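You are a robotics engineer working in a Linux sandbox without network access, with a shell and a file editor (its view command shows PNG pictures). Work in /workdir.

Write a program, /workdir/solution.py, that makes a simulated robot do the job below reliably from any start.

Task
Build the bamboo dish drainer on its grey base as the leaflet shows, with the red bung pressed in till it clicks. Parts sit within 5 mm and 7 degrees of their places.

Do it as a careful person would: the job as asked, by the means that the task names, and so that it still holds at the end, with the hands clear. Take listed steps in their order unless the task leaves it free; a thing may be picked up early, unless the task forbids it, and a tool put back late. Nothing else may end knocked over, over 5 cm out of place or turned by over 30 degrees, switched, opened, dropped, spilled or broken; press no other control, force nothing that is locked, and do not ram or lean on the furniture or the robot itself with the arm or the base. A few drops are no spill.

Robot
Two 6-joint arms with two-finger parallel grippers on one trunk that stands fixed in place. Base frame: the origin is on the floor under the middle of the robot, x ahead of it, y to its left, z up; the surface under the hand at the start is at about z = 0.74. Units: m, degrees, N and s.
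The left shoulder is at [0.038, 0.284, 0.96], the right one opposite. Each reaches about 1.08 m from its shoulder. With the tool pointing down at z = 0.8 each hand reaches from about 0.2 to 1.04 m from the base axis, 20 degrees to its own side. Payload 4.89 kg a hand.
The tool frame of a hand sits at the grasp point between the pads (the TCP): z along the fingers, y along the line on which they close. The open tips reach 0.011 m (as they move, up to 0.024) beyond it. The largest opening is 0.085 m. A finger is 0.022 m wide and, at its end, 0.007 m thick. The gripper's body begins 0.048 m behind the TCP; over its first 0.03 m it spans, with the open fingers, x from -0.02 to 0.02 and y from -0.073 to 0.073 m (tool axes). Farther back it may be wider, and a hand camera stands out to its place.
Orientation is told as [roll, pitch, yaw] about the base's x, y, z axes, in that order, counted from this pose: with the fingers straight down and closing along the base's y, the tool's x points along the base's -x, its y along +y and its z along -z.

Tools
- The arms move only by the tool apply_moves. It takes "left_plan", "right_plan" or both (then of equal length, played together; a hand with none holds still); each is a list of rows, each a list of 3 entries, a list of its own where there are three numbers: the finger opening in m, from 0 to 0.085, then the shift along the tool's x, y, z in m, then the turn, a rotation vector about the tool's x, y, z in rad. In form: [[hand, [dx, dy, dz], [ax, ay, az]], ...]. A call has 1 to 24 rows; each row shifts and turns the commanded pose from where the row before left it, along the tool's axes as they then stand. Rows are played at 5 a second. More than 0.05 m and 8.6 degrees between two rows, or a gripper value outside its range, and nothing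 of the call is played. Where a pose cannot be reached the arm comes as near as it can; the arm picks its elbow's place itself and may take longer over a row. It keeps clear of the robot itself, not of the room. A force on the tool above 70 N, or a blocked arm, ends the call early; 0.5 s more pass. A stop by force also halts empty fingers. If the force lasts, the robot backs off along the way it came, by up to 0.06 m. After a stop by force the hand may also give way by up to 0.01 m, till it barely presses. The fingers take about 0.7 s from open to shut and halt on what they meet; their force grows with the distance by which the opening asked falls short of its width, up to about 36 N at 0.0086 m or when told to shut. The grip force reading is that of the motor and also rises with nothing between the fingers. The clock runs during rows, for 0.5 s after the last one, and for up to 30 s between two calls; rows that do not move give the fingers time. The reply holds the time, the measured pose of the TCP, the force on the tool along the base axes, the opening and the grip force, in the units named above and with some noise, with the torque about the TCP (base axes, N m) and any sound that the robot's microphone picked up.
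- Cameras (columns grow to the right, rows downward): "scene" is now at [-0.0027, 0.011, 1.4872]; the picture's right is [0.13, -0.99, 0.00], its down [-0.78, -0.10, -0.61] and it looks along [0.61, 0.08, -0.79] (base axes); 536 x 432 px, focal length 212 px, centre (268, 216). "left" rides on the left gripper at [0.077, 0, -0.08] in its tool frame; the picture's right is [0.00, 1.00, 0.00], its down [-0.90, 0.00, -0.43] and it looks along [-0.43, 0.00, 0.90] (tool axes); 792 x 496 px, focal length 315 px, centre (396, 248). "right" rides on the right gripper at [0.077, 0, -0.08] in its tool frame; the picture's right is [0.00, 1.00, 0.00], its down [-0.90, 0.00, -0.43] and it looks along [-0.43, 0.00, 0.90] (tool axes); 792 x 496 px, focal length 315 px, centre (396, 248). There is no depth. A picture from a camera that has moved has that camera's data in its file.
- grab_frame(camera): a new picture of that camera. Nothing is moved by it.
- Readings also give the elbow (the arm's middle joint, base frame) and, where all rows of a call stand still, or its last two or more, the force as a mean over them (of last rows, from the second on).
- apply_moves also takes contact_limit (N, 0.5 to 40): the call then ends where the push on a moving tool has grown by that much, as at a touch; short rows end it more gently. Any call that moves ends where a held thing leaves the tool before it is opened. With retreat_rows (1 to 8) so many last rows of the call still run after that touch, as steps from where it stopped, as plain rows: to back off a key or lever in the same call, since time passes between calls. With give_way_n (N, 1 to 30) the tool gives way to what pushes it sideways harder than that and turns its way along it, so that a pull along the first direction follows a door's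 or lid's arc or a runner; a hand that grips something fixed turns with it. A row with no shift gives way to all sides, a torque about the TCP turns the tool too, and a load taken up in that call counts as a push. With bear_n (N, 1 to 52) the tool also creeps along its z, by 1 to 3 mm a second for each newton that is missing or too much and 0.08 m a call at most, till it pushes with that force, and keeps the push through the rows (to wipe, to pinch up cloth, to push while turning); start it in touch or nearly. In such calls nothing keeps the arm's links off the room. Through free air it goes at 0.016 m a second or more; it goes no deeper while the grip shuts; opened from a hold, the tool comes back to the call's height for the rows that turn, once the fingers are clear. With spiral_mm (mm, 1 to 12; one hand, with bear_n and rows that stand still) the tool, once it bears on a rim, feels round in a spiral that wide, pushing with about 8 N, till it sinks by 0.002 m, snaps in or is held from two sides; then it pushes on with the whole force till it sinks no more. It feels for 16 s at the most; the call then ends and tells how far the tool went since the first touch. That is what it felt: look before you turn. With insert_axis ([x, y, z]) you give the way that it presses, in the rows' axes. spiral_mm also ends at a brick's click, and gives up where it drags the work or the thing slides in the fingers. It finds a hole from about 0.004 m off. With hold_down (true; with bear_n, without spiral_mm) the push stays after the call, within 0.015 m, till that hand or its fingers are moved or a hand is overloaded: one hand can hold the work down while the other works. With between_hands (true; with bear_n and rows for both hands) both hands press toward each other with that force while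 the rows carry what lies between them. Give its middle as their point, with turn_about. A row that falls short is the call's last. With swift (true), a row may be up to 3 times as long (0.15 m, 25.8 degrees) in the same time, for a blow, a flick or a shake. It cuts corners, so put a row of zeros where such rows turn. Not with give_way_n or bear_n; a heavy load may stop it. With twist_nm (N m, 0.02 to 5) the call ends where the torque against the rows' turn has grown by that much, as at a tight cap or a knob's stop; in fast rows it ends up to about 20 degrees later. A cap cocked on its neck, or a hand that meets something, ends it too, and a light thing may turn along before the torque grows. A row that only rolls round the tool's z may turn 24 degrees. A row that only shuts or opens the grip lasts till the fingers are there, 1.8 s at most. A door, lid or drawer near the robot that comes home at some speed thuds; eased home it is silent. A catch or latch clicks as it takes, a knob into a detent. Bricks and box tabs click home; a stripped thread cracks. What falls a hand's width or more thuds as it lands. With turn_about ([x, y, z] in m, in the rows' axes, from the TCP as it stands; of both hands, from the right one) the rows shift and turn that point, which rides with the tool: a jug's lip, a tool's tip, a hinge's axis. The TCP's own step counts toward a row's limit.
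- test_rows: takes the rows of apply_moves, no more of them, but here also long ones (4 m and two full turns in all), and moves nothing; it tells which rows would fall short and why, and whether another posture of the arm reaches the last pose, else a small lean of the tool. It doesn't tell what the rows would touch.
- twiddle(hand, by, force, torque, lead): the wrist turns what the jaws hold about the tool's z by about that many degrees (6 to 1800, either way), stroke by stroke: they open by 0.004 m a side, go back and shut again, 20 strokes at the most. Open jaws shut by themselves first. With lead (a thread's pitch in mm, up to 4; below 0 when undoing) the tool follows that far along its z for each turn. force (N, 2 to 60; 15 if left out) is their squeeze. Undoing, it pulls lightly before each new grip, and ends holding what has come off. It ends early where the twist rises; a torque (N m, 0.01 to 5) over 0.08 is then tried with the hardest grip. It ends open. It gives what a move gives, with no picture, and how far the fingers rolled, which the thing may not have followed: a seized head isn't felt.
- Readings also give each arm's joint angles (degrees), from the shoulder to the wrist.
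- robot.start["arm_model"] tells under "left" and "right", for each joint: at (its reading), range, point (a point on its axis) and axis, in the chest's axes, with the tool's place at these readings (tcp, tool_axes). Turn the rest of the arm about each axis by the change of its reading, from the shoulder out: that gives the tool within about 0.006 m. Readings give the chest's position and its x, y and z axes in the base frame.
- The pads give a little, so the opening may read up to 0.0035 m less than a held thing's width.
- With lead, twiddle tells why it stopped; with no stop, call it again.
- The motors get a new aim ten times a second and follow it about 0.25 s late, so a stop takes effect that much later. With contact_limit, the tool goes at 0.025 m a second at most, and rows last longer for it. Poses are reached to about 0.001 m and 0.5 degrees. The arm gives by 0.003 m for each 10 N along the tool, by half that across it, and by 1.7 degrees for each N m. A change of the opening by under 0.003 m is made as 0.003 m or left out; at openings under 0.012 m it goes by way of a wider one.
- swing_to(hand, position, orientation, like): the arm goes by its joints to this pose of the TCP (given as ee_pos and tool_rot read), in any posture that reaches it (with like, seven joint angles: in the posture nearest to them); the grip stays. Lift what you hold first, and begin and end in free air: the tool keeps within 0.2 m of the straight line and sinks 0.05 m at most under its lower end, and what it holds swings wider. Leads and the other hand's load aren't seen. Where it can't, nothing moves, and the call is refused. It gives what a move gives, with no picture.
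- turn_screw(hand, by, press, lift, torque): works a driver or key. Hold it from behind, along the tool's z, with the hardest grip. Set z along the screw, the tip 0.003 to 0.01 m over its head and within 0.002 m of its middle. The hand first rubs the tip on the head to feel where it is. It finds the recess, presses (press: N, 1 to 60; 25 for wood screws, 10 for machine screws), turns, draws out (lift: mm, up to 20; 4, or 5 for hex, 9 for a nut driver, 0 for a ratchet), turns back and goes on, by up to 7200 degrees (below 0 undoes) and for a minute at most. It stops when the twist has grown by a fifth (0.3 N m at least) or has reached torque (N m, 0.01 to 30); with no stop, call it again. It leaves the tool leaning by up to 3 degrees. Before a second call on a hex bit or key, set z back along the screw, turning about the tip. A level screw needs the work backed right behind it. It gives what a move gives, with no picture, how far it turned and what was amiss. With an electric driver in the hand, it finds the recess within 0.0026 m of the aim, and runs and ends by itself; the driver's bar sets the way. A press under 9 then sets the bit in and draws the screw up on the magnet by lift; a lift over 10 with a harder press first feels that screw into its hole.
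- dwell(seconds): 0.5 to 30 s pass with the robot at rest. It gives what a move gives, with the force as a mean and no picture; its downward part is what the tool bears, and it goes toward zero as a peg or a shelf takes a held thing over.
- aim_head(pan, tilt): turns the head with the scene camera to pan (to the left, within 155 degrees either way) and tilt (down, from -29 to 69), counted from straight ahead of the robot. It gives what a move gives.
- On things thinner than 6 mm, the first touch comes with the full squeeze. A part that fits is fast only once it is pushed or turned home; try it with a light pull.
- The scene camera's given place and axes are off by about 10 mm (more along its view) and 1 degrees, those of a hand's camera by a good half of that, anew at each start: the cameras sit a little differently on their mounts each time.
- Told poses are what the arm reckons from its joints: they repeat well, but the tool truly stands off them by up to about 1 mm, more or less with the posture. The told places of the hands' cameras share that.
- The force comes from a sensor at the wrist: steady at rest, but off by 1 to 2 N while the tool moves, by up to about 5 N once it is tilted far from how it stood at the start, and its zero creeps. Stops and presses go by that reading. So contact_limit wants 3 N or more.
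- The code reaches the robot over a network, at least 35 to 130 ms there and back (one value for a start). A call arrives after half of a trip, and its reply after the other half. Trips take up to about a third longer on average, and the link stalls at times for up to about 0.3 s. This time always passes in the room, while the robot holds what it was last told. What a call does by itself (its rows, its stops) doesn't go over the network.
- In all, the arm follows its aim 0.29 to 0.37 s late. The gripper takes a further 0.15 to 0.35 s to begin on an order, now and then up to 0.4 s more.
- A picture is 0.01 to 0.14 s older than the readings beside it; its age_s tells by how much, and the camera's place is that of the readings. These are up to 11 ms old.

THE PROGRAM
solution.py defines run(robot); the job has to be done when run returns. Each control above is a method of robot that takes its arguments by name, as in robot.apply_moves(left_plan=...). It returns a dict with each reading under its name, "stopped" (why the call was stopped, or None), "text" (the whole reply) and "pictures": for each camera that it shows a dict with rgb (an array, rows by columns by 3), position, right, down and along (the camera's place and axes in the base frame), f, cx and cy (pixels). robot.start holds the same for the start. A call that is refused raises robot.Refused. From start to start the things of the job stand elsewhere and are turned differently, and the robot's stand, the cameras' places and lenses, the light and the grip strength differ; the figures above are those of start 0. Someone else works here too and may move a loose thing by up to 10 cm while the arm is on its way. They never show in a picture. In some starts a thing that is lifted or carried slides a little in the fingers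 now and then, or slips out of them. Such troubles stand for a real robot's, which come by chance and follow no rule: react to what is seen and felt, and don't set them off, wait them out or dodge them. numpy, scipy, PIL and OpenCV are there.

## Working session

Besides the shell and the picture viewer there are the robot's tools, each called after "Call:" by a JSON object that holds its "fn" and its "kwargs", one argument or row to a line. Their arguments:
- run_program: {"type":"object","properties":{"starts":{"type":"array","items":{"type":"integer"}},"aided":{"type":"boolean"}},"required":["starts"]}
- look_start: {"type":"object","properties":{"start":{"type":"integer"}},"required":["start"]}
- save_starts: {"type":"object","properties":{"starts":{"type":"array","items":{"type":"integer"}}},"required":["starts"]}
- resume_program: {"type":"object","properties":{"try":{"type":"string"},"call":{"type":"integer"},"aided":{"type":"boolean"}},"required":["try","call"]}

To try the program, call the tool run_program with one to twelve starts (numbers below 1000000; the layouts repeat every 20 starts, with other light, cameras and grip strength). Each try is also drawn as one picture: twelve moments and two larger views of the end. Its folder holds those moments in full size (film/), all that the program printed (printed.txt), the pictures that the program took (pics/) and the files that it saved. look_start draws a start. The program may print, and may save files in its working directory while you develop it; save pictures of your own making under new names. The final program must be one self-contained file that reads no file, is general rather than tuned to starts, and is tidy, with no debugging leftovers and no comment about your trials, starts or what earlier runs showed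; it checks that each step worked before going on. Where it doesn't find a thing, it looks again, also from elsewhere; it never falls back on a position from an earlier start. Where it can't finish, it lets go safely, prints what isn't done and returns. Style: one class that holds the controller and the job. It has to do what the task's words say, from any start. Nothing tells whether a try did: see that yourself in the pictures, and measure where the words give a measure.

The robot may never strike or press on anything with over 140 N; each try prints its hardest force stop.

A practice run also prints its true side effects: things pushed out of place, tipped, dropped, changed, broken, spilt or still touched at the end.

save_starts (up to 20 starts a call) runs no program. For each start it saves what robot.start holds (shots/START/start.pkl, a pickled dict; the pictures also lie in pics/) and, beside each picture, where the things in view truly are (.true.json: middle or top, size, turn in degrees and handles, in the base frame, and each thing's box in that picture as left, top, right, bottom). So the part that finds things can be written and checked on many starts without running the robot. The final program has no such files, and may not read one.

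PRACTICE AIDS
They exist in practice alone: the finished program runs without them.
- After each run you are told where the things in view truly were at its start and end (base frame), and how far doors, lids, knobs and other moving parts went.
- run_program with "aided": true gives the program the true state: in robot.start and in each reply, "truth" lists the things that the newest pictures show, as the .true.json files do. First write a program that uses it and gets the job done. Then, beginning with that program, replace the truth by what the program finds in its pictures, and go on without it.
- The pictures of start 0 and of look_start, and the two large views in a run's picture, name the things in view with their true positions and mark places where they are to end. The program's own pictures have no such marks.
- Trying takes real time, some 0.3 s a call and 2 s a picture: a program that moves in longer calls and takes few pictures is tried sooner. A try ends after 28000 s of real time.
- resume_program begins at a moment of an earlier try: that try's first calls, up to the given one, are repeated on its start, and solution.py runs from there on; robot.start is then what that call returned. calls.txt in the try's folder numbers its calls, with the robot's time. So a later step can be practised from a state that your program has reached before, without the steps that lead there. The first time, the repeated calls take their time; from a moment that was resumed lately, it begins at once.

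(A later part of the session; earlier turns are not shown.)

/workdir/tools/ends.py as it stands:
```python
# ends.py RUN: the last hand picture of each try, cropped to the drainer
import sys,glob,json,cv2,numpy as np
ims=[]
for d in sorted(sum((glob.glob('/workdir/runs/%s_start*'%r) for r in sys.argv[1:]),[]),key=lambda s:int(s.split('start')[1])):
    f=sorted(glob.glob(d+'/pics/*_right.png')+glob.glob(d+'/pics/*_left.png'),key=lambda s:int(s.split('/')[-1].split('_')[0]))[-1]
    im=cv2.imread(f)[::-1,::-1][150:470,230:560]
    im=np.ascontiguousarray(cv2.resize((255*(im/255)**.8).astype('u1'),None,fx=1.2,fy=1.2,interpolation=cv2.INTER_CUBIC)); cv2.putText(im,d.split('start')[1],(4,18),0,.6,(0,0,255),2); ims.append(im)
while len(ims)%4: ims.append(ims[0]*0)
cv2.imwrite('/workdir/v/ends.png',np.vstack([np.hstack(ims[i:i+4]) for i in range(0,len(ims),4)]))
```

View /workdir/v/ends.png

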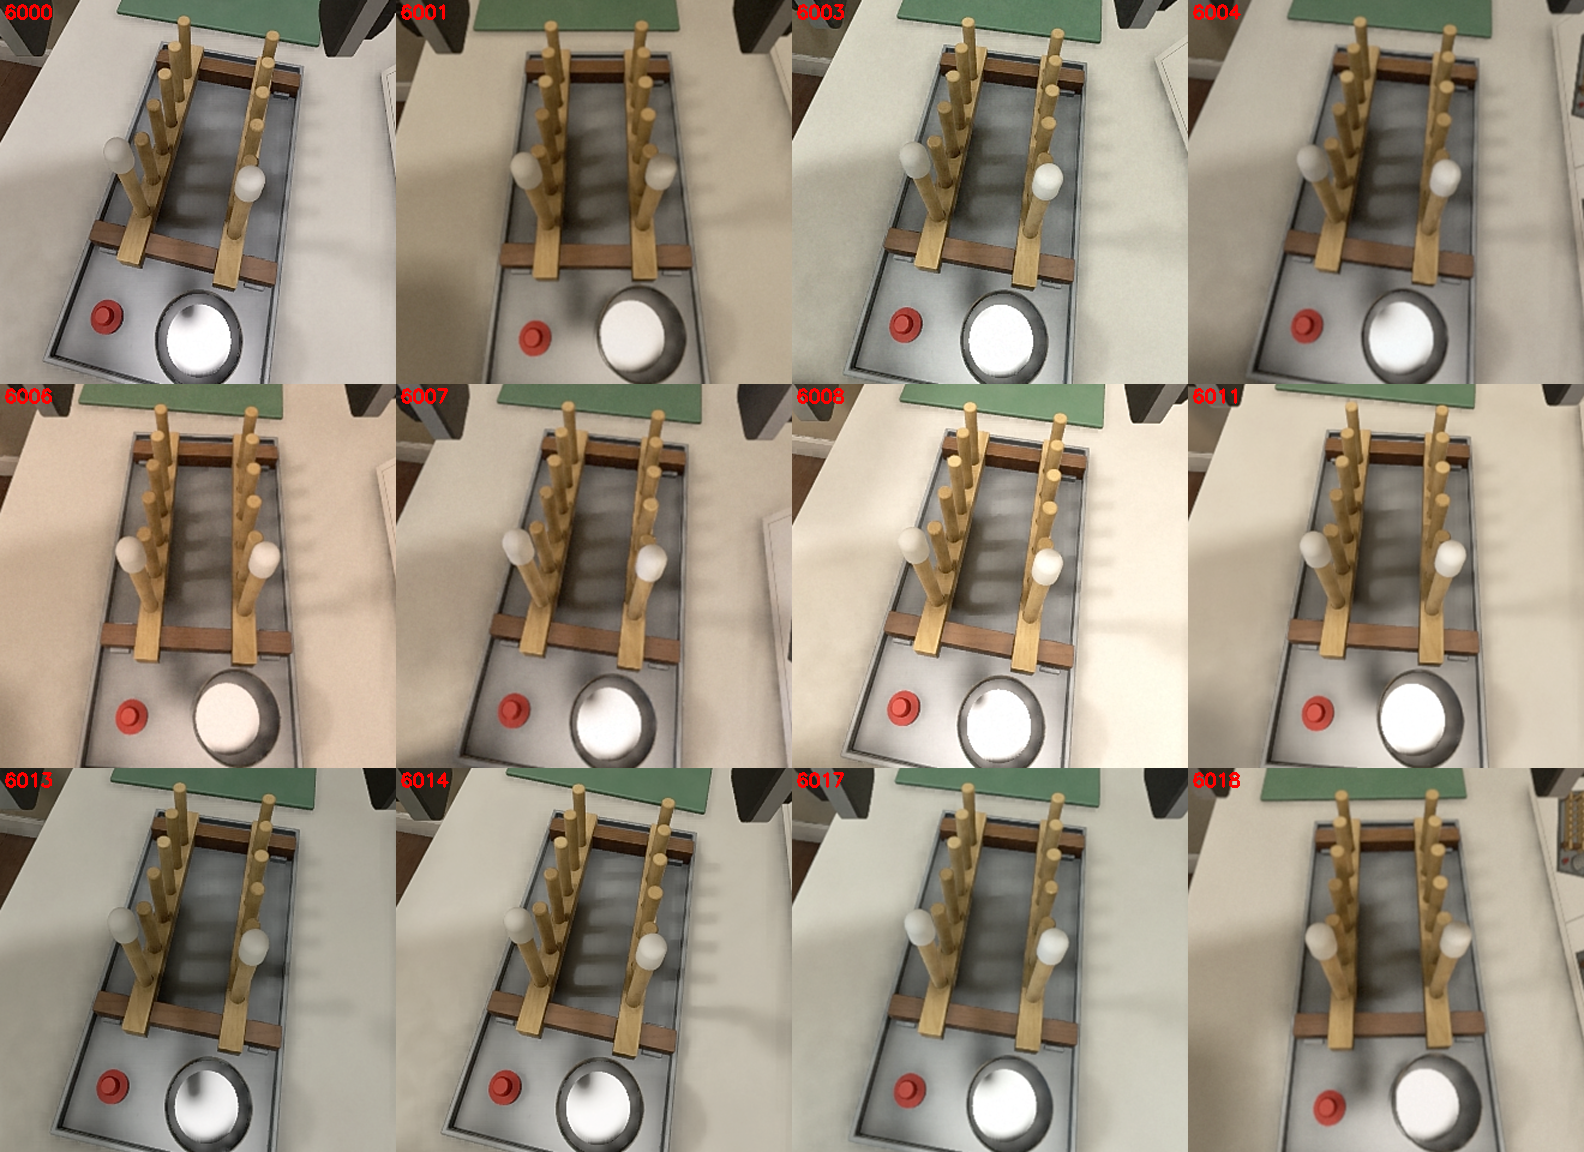

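Call:
{"fn": "run_program", "kwargs": {
  "starts": [6002,6005,6009,6010,6012,6015,6016,6019]
}}

```text
start 6002: the program ran to its end; ended at 553 s after 296 calls; force stops 0; side effects: none; picture: runs/048_start6002/film.png
truly, at the start (base frame, m): notched drainer foot middle [0.53, 0.417, 0.76], turned -90.0 degrees; drilled drainer rail middle [0.55, 0.521, 0.761], turned 0.0 degrees; notched drainer foot middle [0.53, 0.365, 0.76], turned -90.0 degrees; drilled drainer rail middle [0.55, 0.469, 0.761], turned 0.0 degrees; plate peg middle [0.637, -0.207, 0.799], turned -91.0 degrees; plate peg middle [0.636, -0.257, 0.799], turned -91.0 degrees; plate peg middle [0.589, -0.157, 0.799], turned -91.0 degrees; plate peg middle [0.589, -0.207, 0.799], turned -91.0 degrees; plate peg middle [0.588, -0.257, 0.799], turned -91.0 degrees; tall glass post middle [0.637, -0.157, 0.823], turned -91.0 degrees; plate peg middle [0.588, -0.307, 0.799], turned -91.0 degrees; plate peg middle [0.541, -0.156, 0.799], turned -91.0 degrees; plate peg middle [0.541, -0.206, 0.799], turned -91.0 degrees; plate peg middle [0.54, -0.256, 0.799], turned -91.0 degrees; plate peg middle [0.54, -0.306, 0.799], turned -91.0 degrees; tall glass post middle [0.636, -0.307, 0.823], turned -91.0 degrees
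truly, at the end (base frame, m): notched drainer foot middle [0.581, 0.038, 0.758], turned -90.0 degrees; drilled drainer rail middle [0.539, 0.143, 0.763], turned -90.0 degrees; notched drainer foot middle [0.581, 0.248, 0.758], turned -90.0 degrees; drilled drainer rail middle [0.623, 0.143, 0.763], turned -90.0 degrees; plate peg middle [0.539, 0.095, 0.81], turned -79.0 degrees; plate peg middle [0.539, 0.127, 0.81], turned -71.0 degrees; plate peg middle [0.539, 0.159, 0.81], turned -40.0 degrees; plate peg middle [0.539, 0.191, 0.81], turned -34.0 degrees; plate peg middle [0.539, 0.223, 0.81], turned -55.0 degrees; tall glass post middle [0.539, 0.063, 0.834], turned -75.0 degrees; plate peg middle [0.623, 0.095, 0.81], turned -25.0 degrees; plate peg middle [0.623, 0.126, 0.81], turned -51.0 degrees; plate peg middle [0.623, 0.158, 0.81], turned -35.0 degrees; plate peg middle [0.623, 0.191, 0.81], turned -38.0 degrees; plate peg middle [0.623, 0.222, 0.81], turned -50.0 degrees; tall glass post middle [0.623, 0.063, 0.834], turned -52.0 degrees
The bung has clicked home.
The drainer is built.

start 6005: the program ran to its end; ended at 561 s after 292 calls; force stops 0; side effects: none; picture: runs/048_start6005/film.png
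truly, at the start (base frame, m): notched drainer foot middle [0.58, 0.417, 0.76], turned -90.0 degrees; drilled drainer rail middle [0.6, 0.521, 0.761], turned 0.0 degrees; notched drainer foot middle [0.58, 0.365, 0.76], turned -90.0 degrees; drilled drainer rail middle [0.6, 0.469, 0.761], turned 0.0 degrees; plate peg middle [0.699, -0.183, 0.799], turned -81.0 degrees; plate peg middle [0.706, -0.232, 0.799], turned -81.0 degrees; plate peg middle [0.643, -0.141, 0.799], turned -81.0 degrees; plate peg middle [0.651, -0.19, 0.799], turned -81.0 degrees; plate peg middle [0.659, -0.24, 0.799], turned -81.0 degrees; tall glass post middle [0.691, -0.134, 0.823], turned -81.0 degrees; plate peg middle [0.666, -0.289, 0.799], turned -81.0 degrees; plate peg middle [0.596, -0.148, 0.799], turned -81.0 degrees; plate peg middle [0.604, -0.198, 0.799], turned -81.0 degrees; plate peg middle [0.611, -0.247, 0.799], turned -81.0 degrees; plate peg middle [0.619, -0.297, 0.799], turned -81.0 degrees; tall glass post middle [0.714, -0.282, 0.823], turned -81.0 degrees
truly, at the end (base frame, m): notched drainer foot middle [0.631, 0.039, 0.758], turned -90.0 degrees; drilled drainer rail middle [0.673, 0.143, 0.763], turned -90.0 degrees; notched drainer foot middle [0.631, 0.249, 0.758], turned -90.0 degrees; drilled drainer rail middle [0.589, 0.143, 0.763], turned -90.0 degrees; plate peg middle [0.59, 0.128, 0.81], turned -66.0 degrees; plate peg middle [0.59, 0.095, 0.81], turned -3.0 degrees; plate peg middle [0.673, 0.095, 0.81], turned -32.0 degrees; plate peg middle [0.589, 0.223, 0.81], turned -41.0 degrees; plate peg middle [0.589, 0.192, 0.81], turned -20.0 degrees; tall glass post middle [0.673, 0.063, 0.834], turned -60.0 degrees; plate peg middle [0.589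, 0.159, 0.81], turned -16.0 degrees; plate peg middle [0.673, 0.223, 0.81], turned -57.0 degrees; plate peg middle [0.673, 0.192, 0.81], turned -31.0 degrees; plate peg middle [0.673, 0.159, 0.81], turned -32.0 degrees; plate peg middle [0.673, 0.127, 0.81], turned -14.0 degrees; tall glass post middle [0.59, 0.063, 0.834], turned -54.0 degrees
The bung has clicked home.
The drainer is built.

start 6009: the program ran to its end; ended at 574 s after 294 calls; force stops 0; side effects: none; picture: runs/048_start6009/film.png
truly, at the start (base frame, m): notched drainer foot middle [0.48, 0.317, 0.76], turned -90.0 degrees; drilled drainer rail middle [0.5, 0.421, 0.761], turned 0.0 degrees; notched drainer foot middle [0.48, 0.265, 0.76], turned -90.0 degrees; drilled drainer rail middle [0.5, 0.369, 0.761], turned 0.0 degrees; plate peg middle [0.607, -0.306, 0.799], turned -85.0 degrees; plate peg middle [0.612, -0.356, 0.799], turned -85.0 degrees; plate peg middle [0.555, -0.261, 0.799], turned -85.0 degrees; plate peg middle [0.559, -0.31, 0.799], turned -85.0 degrees; plate peg middle [0.564, -0.36, 0.799], turned -85.0 degrees; tall glass post middle [0.603, -0.257, 0.823], turned -85.0 degrees; plate peg middle [0.568, -0.41, 0.799], turned -85.0 degrees; plate peg middle [0.507, -0.265, 0.799], turned -85.0 degrees; plate peg middle [0.512, -0.314, 0.799], turned -85.0 degrees; plate peg middle [0.516, -0.364, 0.799], turned -85.0 degrees; plate peg middle [0.52, -0.414, 0.799], turned -85.0 degrees; tall glass post middle [0.616, -0.406, 0.823], turned -85.0 degrees
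truly, at the end (base frame, m): notched drainer foot middle [0.531, 0.149, 0.758], turned -90.0 degrees; drilled drainer rail middle [0.489, 0.044, 0.763], turned -90.0 degrees; notched drainer foot middle [0.531, -0.061, 0.758], turned -90.0 degrees; drilled drainer rail middle [0.573, 0.044, 0.763], turned -90.0 degrees; plate peg middle [0.489, 0.028, 0.81], turned 15.0 degrees; plate peg middle [0.49, -0.004, 0.81], turned 8.0 degrees; plate peg middle [0.573, -0.004, 0.81], turned -28.0 degrees; plate peg middle [0.489, 0.124, 0.81], turned -38.0 degrees; plate peg middle [0.489, 0.092, 0.81], turned -15.0 degrees; tall glass post middle [0.573, -0.036, 0.834], turned -65.0 degrees; plate peg middle [0.489, 0.06, 0.81], turned -7.0 degrees; plate peg middle [0.573, 0.125, 0.81], turned -56.0 degrees; plate peg middle [0.573, 0.093, 0.81], turned -20.0 degrees; plate peg middle [0.573, 0.061, 0.81], turned -9.0 degrees; plate peg middle [0.573, 0.028, 0.81], turned -19.0 degrees; tall glass post middle [0.49, -0.036, 0.834], turned -48.0 degrees
The bung has clicked home.
The drainer is built.

start 6010: the program ran to its end; ended at 550 s after 292 calls; force stops 0; side effects: none; picture: runs/048_start6010/film.png
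truly, at the start (base frame, m): notched drainer foot middle [0.53, 0.367, 0.76], turned -90.0 degrees; drilled drainer rail middle [0.55, 0.471, 0.761], turned 0.0 degrees; notched drainer foot middle [0.518, 0.3, 0.76], turned -80.0 degrees; drilled drainer rail middle [0.55, 0.419, 0.761], turned 0.0 degrees; plate peg middle [0.62, -0.243, 0.799], turned -88.0 degrees; plate peg middle [0.622, -0.293, 0.799], turned -88.0 degrees; plate peg middle [0.57, -0.195, 0.799], turned -88.0 degrees; plate peg middle [0.572, -0.245, 0.799], turned -88.0 degrees; plate peg middle [0.574, -0.295, 0.799], turned -88.0 degrees; tall glass post middle [0.618, -0.193, 0.823], turned -88.0 degrees; plate peg middle [0.575, -0.345, 0.799], turned -88.0 degrees; plate peg middle [0.522, -0.197, 0.799], turned -88.0 degrees; plate peg middle [0.524, -0.247, 0.799], turned -88.0 degrees; plate peg middle [0.526, -0.297, 0.799], turned -88.0 degrees; plate peg middle [0.527, -0.347, 0.799], turned -88.0 degrees; tall glass post middle [0.623, -0.343, 0.823], turned -88.0 degrees
truly, at the end (base frame, m): notched drainer foot middle [0.58, -0.011, 0.758], turned -90.0 degrees; drilled drainer rail middle [0.622, 0.094, 0.763], turned -90.0 degrees; notched drainer foot middle [0.58, 0.199, 0.758], turned -90.0 degrees; drilled drainer rail middle [0.538, 0.094, 0.763], turned -90.0 degrees; plate peg middle [0.538, 0.078, 0.81], turned -74.0 degrees; plate peg middle [0.537, 0.046, 0.81], turned 17.0 degrees; plate peg middle [0.621, 0.046, 0.81], turned -47.0 degrees; plate peg middle [0.538, 0.174, 0.81], turned -54.0 degrees; plate peg middle [0.538, 0.142, 0.81], turned -23.0 degrees; tall glass post middle [0.621, 0.014, 0.834], turned -70.0 degrees; plate peg middle [0.538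, 0.11, 0.81], turned -28.0 degrees; plate peg middle [0.621, 0.174, 0.81], turned -88.0 degrees; plate peg middle [0.622, 0.142, 0.81], turned -36.0 degrees; plate peg middle [0.621, 0.11, 0.81], turned -24.0 degrees; plate peg middle [0.622, 0.078, 0.81], turned -27.0 degrees; tall glass post middle [0.537, 0.014, 0.834], turned -58.0 degrees
The bung has clicked home.
The drainer is built.

start 6012: the program ran to its end; ended at 620 s after 320 calls; force stops 0; side effects: none; picture: runs/048_start6012/film.png
truly, at the start (base frame, m): notched drainer foot middle [0.627, 0.411, 0.76], turned -95.0 degrees; drilled drainer rail middle [0.656, 0.512, 0.761], turned -5.0 degrees; notched drainer foot middle [0.622, 0.359, 0.76], turned -95.0 degrees; drilled drainer rail middle [0.651, 0.461, 0.761], turned -5.0 degrees; plate peg middle [0.758, -0.187, 0.799], turned -92.0 degrees; plate peg middle [0.755, -0.237, 0.799], turned -92.0 degrees; plate peg middle [0.712, -0.135, 0.799], turned -92.0 degrees; plate peg middle [0.71, -0.185, 0.799], turned -92.0 degrees; plate peg middle [0.707, -0.235, 0.799], turned -92.0 degrees; tall glass post middle [0.76, -0.137, 0.823], turned -92.0 degrees; plate peg middle [0.705, -0.285, 0.799], turned -92.0 degrees; plate peg middle [0.664, -0.133, 0.799], turned -92.0 degrees; plate peg middle [0.662, -0.183, 0.799], turned -92.0 degrees; plate peg middle [0.659, -0.233, 0.799], turned -92.0 degrees; plate peg middle [0.657, -0.283, 0.799], turned -92.0 degrees; tall glass post middle [0.753, -0.287, 0.823], turned -92.0 degrees
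truly, at the end (base frame, m): notched drainer foot middle [0.681, 0.038, 0.758], turned -90.0 degrees; drilled drainer rail middle [0.639, 0.143, 0.763], turned -90.0 degrees; notched drainer foot middle [0.681, 0.248, 0.758], turned -90.0 degrees; drilled drainer rail middle [0.723, 0.143, 0.763], turned -90.0 degrees; plate peg middle [0.639, 0.095, 0.81], turned -93.0 degrees; plate peg middle [0.639, 0.127, 0.81], turned -69.0 degrees; plate peg middle [0.639, 0.159, 0.81], turned -48.0 degrees; plate peg middle [0.639, 0.191, 0.81], turned -35.0 degrees; plate peg middle [0.639, 0.223, 0.81], turned -49.0 degrees; tall glass post middle [0.639, 0.063, 0.834], turned -68.0 degrees; plate peg middle [0.724, 0.095, 0.81], turned -38.0 degrees; plate peg middle [0.723, 0.127, 0.81], turned -43.0 degrees; plate peg middle [0.723, 0.159, 0.81], turned -43.0 degrees; plate peg middle [0.724, 0.191, 0.81], turned -40.0 degrees; plate peg middle [0.724, 0.223, 0.81], turned -53.0 degrees; tall glass post middle [0.723, 0.063, 0.834], turned -84.0 degrees
The bung has clicked home.
The drainer is built.

start 6015: the program ran to its end; ended at 563 s after 311 calls; force stops 0; side effects: none; picture: runs/048_start6015/film.png
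truly, at the start (base frame, m): notched drainer foot middle [0.53, 0.367, 0.76], turned -90.0 degrees; drilled drainer rail middle [0.55, 0.471, 0.761], turned 0.0 degrees; notched drainer foot middle [0.523, 0.292, 0.76], turned 81.0 degrees; drilled drainer rail middle [0.55, 0.419, 0.761], turned 0.0 degrees; plate peg middle [0.634, -0.239, 0.799], turned -87.0 degrees; plate peg middle [0.637, -0.289, 0.799], turned -87.0 degrees; plate peg middle [0.583, -0.192, 0.799], turned -87.0 degrees; plate peg middle [0.586, -0.242, 0.799], turned -87.0 degrees; plate peg middle [0.589, -0.292, 0.799], turned -87.0 degrees; tall glass post middle [0.631, -0.189, 0.823], turned -87.0 degrees; plate peg middle [0.592, -0.342, 0.799], turned -87.0 degrees; plate peg middle [0.535, -0.195, 0.799], turned -87.0 degrees; plate peg middle [0.538, -0.245, 0.799], turned -87.0 degrees; plate peg middle [0.541, -0.295, 0.799], turned -87.0 degrees; plate peg middle [0.544, -0.345, 0.799], turned -87.0 degrees; tall glass post middle [0.64, -0.339, 0.823], turned -87.0 degrees
truly, at the end (base frame, m): notched drainer foot middle [0.581, -0.012, 0.758], turned -90.0 degrees; drilled drainer rail middle [0.623, 0.093, 0.763], turned -90.0 degrees; notched drainer foot middle [0.581, 0.198, 0.758], turned 90.0 degrees; drilled drainer rail middle [0.539, 0.093, 0.763], turned -90.0 degrees; plate peg middle [0.539, 0.076, 0.81], turned 12.0 degrees; plate peg middle [0.539, 0.045, 0.81], turned -70.0 degrees; plate peg middle [0.623, 0.044, 0.81], turned -35.0 degrees; plate peg middle [0.539, 0.173, 0.81], turned -48.0 degrees; plate peg middle [0.539, 0.14, 0.81], turned -32.0 degrees; tall glass post middle [0.623, 0.012, 0.834], turned -70.0 degrees; plate peg middle [0.539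, 0.108, 0.81], turned -23.0 degrees; plate peg middle [0.623, 0.173, 0.81], turned -66.0 degrees; plate peg middle [0.623, 0.141, 0.81], turned -37.0 degrees; plate peg middle [0.623, 0.109, 0.81], turned -24.0 degrees; plate peg middle [0.623, 0.077, 0.81], turned -18.0 degrees; tall glass post middle [0.539, 0.012, 0.834], turned -58.0 degrees
The bung has clicked home.
Trouble: the foot has left the fingers
The drainer is built.

start 6016: the program ran to its end; ended at 560 s after 290 calls; force stops 0; side effects: none; picture: runs/048_start6016/film.png
truly, at the start (base frame, m): notched drainer foot middle [0.526, 0.416, 0.76], turned -95.0 degrees; drilled drainer rail middle [0.555, 0.518, 0.761], turned -5.0 degrees; notched drainer foot middle [0.521, 0.364, 0.76], turned -95.0 degrees; drilled drainer rail middle [0.55, 0.466, 0.761], turned -5.0 degrees; plate peg middle [0.64, -0.2, 0.799], turned -81.0 degrees; plate peg middle [0.647, -0.249, 0.799], turned -81.0 degrees; plate peg middle [0.584, -0.158, 0.799], turned -81.0 degrees; plate peg middle [0.592, -0.207, 0.799], turned -81.0 degrees; plate peg middle [0.6, -0.257, 0.799], turned -81.0 degrees; tall glass post middle [0.632, -0.15, 0.823], turned -81.0 degrees; plate peg middle [0.608, -0.306, 0.799], turned -81.0 degrees; plate peg middle [0.537, -0.166, 0.799], turned -81.0 degrees; plate peg middle [0.545, -0.215, 0.799], turned -81.0 degrees; plate peg middle [0.553, -0.264, 0.799], turned -81.0 degrees; plate peg middle [0.561, -0.314, 0.799], turned -81.0 degrees; tall glass post middle [0.655, -0.299, 0.823], turned -81.0 degrees
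truly, at the end (base frame, m): notched drainer foot middle [0.581, 0.038, 0.758], turned -90.0 degrees; drilled drainer rail middle [0.539, 0.143, 0.763], turned -90.0 degrees; notched drainer foot middle [0.581, 0.248, 0.758], turned -90.0 degrees; drilled drainer rail middle [0.623, 0.144, 0.763], turned -90.0 degrees; plate peg middle [0.538, 0.127, 0.81], turned -72.0 degrees; plate peg middle [0.538, 0.096, 0.81], turned 15.0 degrees; plate peg middle [0.623, 0.096, 0.81], turned -34.0 degrees; plate peg middle [0.539, 0.223, 0.81], turned -45.0 degrees; plate peg middle [0.538, 0.191, 0.81], turned -24.0 degrees; tall glass post middle [0.623, 0.063, 0.834], turned -63.0 degrees; plate peg middle [0.538, 0.159, 0.81], turned -19.0 degrees; plate peg middle [0.623, 0.224, 0.81], turned -42.0 degrees; plate peg middle [0.623, 0.192, 0.81], turned -28.0 degrees; plate peg middle [0.623, 0.16, 0.81], turned -18.0 degrees; plate peg middle [0.623, 0.128, 0.81], turned -29.0 degrees; tall glass post middle [0.539, 0.063, 0.834], turned -49.0 degrees
The bung has clicked home.
The drainer is built.

start 6019: the program ran to its end; ended at 571 s after 299 calls; force stops 0; side effects: none; picture: runs/048_start6019/film.png
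truly, at the start (base frame, m): notched drainer foot middle [0.53, 0.417, 0.76], turned -90.0 degrees; drilled drainer rail middle [0.555, 0.55, 0.761], turned 159.0 degrees; notched drainer foot middle [0.54, 0.354, 0.76], turned 77.0 degrees; drilled drainer rail middle [0.55, 0.469, 0.761], turned 0.0 degrees; plate peg middle [0.633, -0.181, 0.799], turned -87.0 degrees; plate peg middle [0.635, -0.231, 0.799], turned -87.0 degrees; plate peg middle [0.582, -0.133, 0.799], turned -87.0 degrees; plate peg middle [0.585, -0.183, 0.799], turned -87.0 degrees; plate peg middle [0.587, -0.233, 0.799], turned -87.0 degrees; tall glass post middle [0.63, -0.131, 0.823], turned -87.0 degrees; plate peg middle [0.59, -0.283, 0.799], turned -87.0 degrees; plate peg middle [0.535, -0.135, 0.799], turned -87.0 degrees; plate peg middle [0.537, -0.185, 0.799], turned -87.0 degrees; plate peg middle [0.539, -0.235, 0.799], turned -87.0 degrees; plate peg middle [0.542, -0.285, 0.799], turned -87.0 degrees; tall glass post middle [0.638, -0.281, 0.823], turned -87.0 degrees
truly, at the end (base frame, m): notched drainer foot middle [0.581, 0.249, 0.758], turned -90.0 degrees; drilled drainer rail middle [0.538, 0.144, 0.763], turned 90.0 degrees; notched drainer foot middle [0.58, 0.039, 0.758], turned 90.0 degrees; drilled drainer rail middle [0.622, 0.144, 0.763], turned -90.0 degrees; plate peg middle [0.538, 0.128, 0.81], turned -71.0 degrees; plate peg middle [0.538, 0.096, 0.81], turned 10.0 degrees; plate peg middle [0.622, 0.096, 0.81], turned -49.0 degrees; plate peg middle [0.538, 0.224, 0.81], turned -55.0 degrees; plate peg middle [0.538, 0.192, 0.81], turned -33.0 degrees; tall glass post middle [0.622, 0.064, 0.834], turned -74.0 degrees; plate peg middle [0.538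, 0.16, 0.81], turned -44.0 degrees; plate peg middle [0.622, 0.224, 0.81], turned -71.0 degrees; plate peg middle [0.622, 0.192, 0.81], turned -37.0 degrees; plate peg middle [0.622, 0.16, 0.81], turned -32.0 degrees; plate peg middle [0.622, 0.128, 0.81], turned -49.0 degrees; tall glass post middle [0.538, 0.064, 0.834], turned -62.0 degrees
The bung has clicked home.
The drainer is built.
```

```bash
cd /workdir && python3 tools/ends.py 048 && for d in runs/047_* runs/048_*; do echo "$d: $(cat $d/printed.txt | tr '\n' '|')"; done
```

```text
runs/047_start6000: Trouble: the fingers have missed the bung|The bung has clicked home.|The drainer is built.|
runs/047_start6001: The bung has clicked home.|The drainer is built.|
runs/047_start6003: The bung has clicked home.|The drainer is built.|
runs/047_start6004: The bung has clicked home.|Trouble: the foot is no longer where it was|The drainer is built.|
runs/047_start6006: The bung has clicked home.|Trouble: the foot is no longer where it was|Trouble: the rail has left the fingers|The drainer is built.|
runs/047_start6007: The bung has clicked home.|Trouble: the peg has left the fingers|The drainer is built.|
runs/047_start6008: The bung has clicked home.|The drainer is built.|
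runs/047_start6011: The bung has clicked home.|The drainer is built.|
runs/047_start6013: The bung has clicked home.|The drainer is built.|
runs/047_start6014: The bung has clicked home.|The drainer is built.|
runs/047_start6017: The bung has clicked home.|The drainer is built.|
runs/047_start6018: The bung has clicked home.|Trouble: the foot has left the fingers|Trouble: the rail has left the fingers|Trouble: the cup has left the fingers|The drainer is built.|
runs/048_start6002: The bung has clicked home.|The drainer is built.|
runs/048_start6005: The bung has clicked home.|The drainer is built.|
runs/048_start6009: The bung has clicked home.|The drainer is built.|
runs/048_start6010: The bung has clicked home.|The drainer is built.|
runs/048_start6012: The bung has clicked home.|The drainer is built.|
runs/048_start6015: The bung has clicked home.|Trouble: the foot has left the fingers|The drainer is built.|
runs/048_start6016: The bung has clicked home.|The drainer is built.|
runs/048_start6019: The bung has clicked home.|The drainer is built.|
```

View /workdir/v/ends.png

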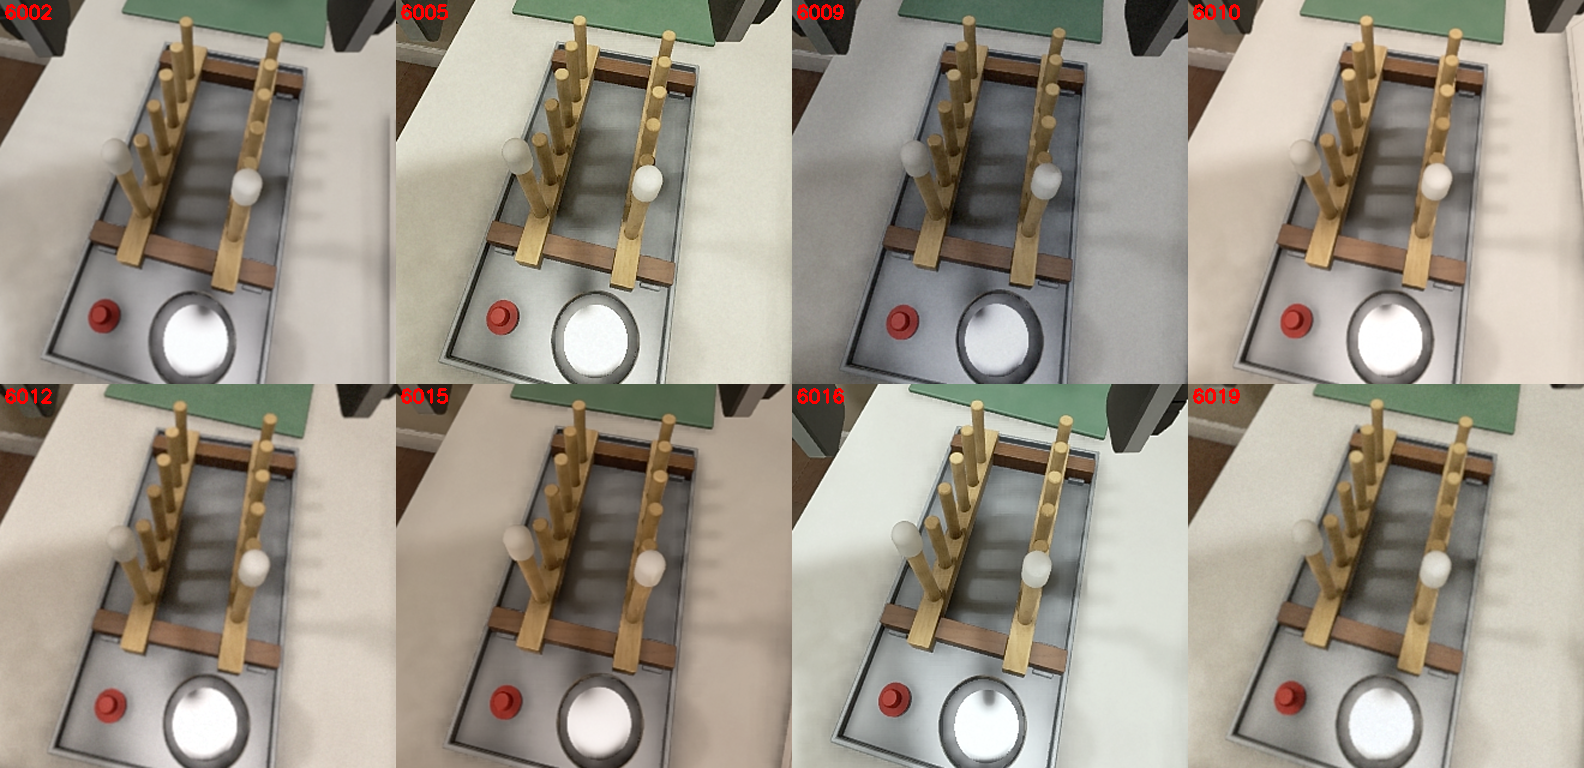

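```bash
cd /workdir && python3 -m py_compile solution.py && echo compiled; grep -nE "^(import|from) |^class |^def " solution.py; echo ---; grep -niE "truth|DBG|debug|pickle|imwrite|imread|np\.(load|save)|[^_a-z]open\(|trial|earlier run|start [0-9]|TODO" solution.py; echo ---; grep -n "print(" solution.py; ls -la solution.py
```

```text
compiled
8:import collections
9:import contextlib
10:import copy
11:import functools
12:import itertools
13:from types import SimpleNamespace
15:import cv2
16:import numpy as np
17:from scipy.linalg import eigvalsh
18:from scipy.spatial import cKDTree
19:from scipy.spatial.transform import Rotation
39:def unit(v):
43:def dot(a, b):
47:def turn(vector):
51:def turn_vector(rot):
55:def turn_between(a, b):
64:def angle_between(a, b):
68:def wrap(angle):
72:def make_pose(rot=np.eye(3), pos=(0, 0, 0)):
82:def carry_points(pose, points):
87:def shifted(pose, offset):
91:def nudged(pose, offset):
96:def twist_pose(twist):
100:def pose_offset(pose, origin):
104:def heading(pose):
108:def midpoints(half, spacing):
113:def box(x, y, z, adds=True):
119:def cylinder(diameter, z, at=(0, 0), adds=True, top=None):
128:class Shape:
295:def bar_holds(width, height, offsets):
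302:def round_holds(*spots):
343:def freedom(shape):
349:def slacks(shape, standing):
361:def make_place(name, shape, pos, depth, yaw=0):
391:class PadShape:
414:def tip_reach(gap):
419:def hand_boxes(gap):
454:class Hull:
470:def hand_hull(gap):
477:def arm_posture(hand, tools):
502:def parked_arm(hand):
510:def sweep(hand, start, end):
526:def way_out(tool):
532:def grips(shape):
552:def firm_grips(shape):
558:def camera_pose(picture):
563:def disc(size):
567:def hidden(eye, points, boxes, margin=1.2 * MM):
580:class View:
682:def edge_strength(cue, change, brighter, warmer):
686:class Sighting:
736:def robust(miss, weight, reach):
741:def upended(pose, sightings):
749:def fit_pose(shape, pose, looks, spread, expected=None):
775:def convincing(shape, fit):
785:def look_alikes(shape):
798:def climb(score, pose, spread, count):
809:def seek_pose(shape, pose, looks, spread, count=2000):
816:def guess_poses(shape, ballots, region, count, leans=()):
855:def guess_tray(views, bench, region):
862:def calibrate(views, tray):
913:class Mishap(Exception):
917:class NoWay(Mishap):
921:class Thing:
937:class DrainerBuilder:
1861:def run(robot):
---
---
1702:                print("The bung has clicked home." if self.clicked else "The bung is home, but no click was heard.")
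1807:            print("Trouble:", mishap)
1858:        print(f"Not in place: {undone}." if undone else "The drainer is built.")
-rw-r--r-- 1 agent agent 97818 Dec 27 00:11 solution.py
```

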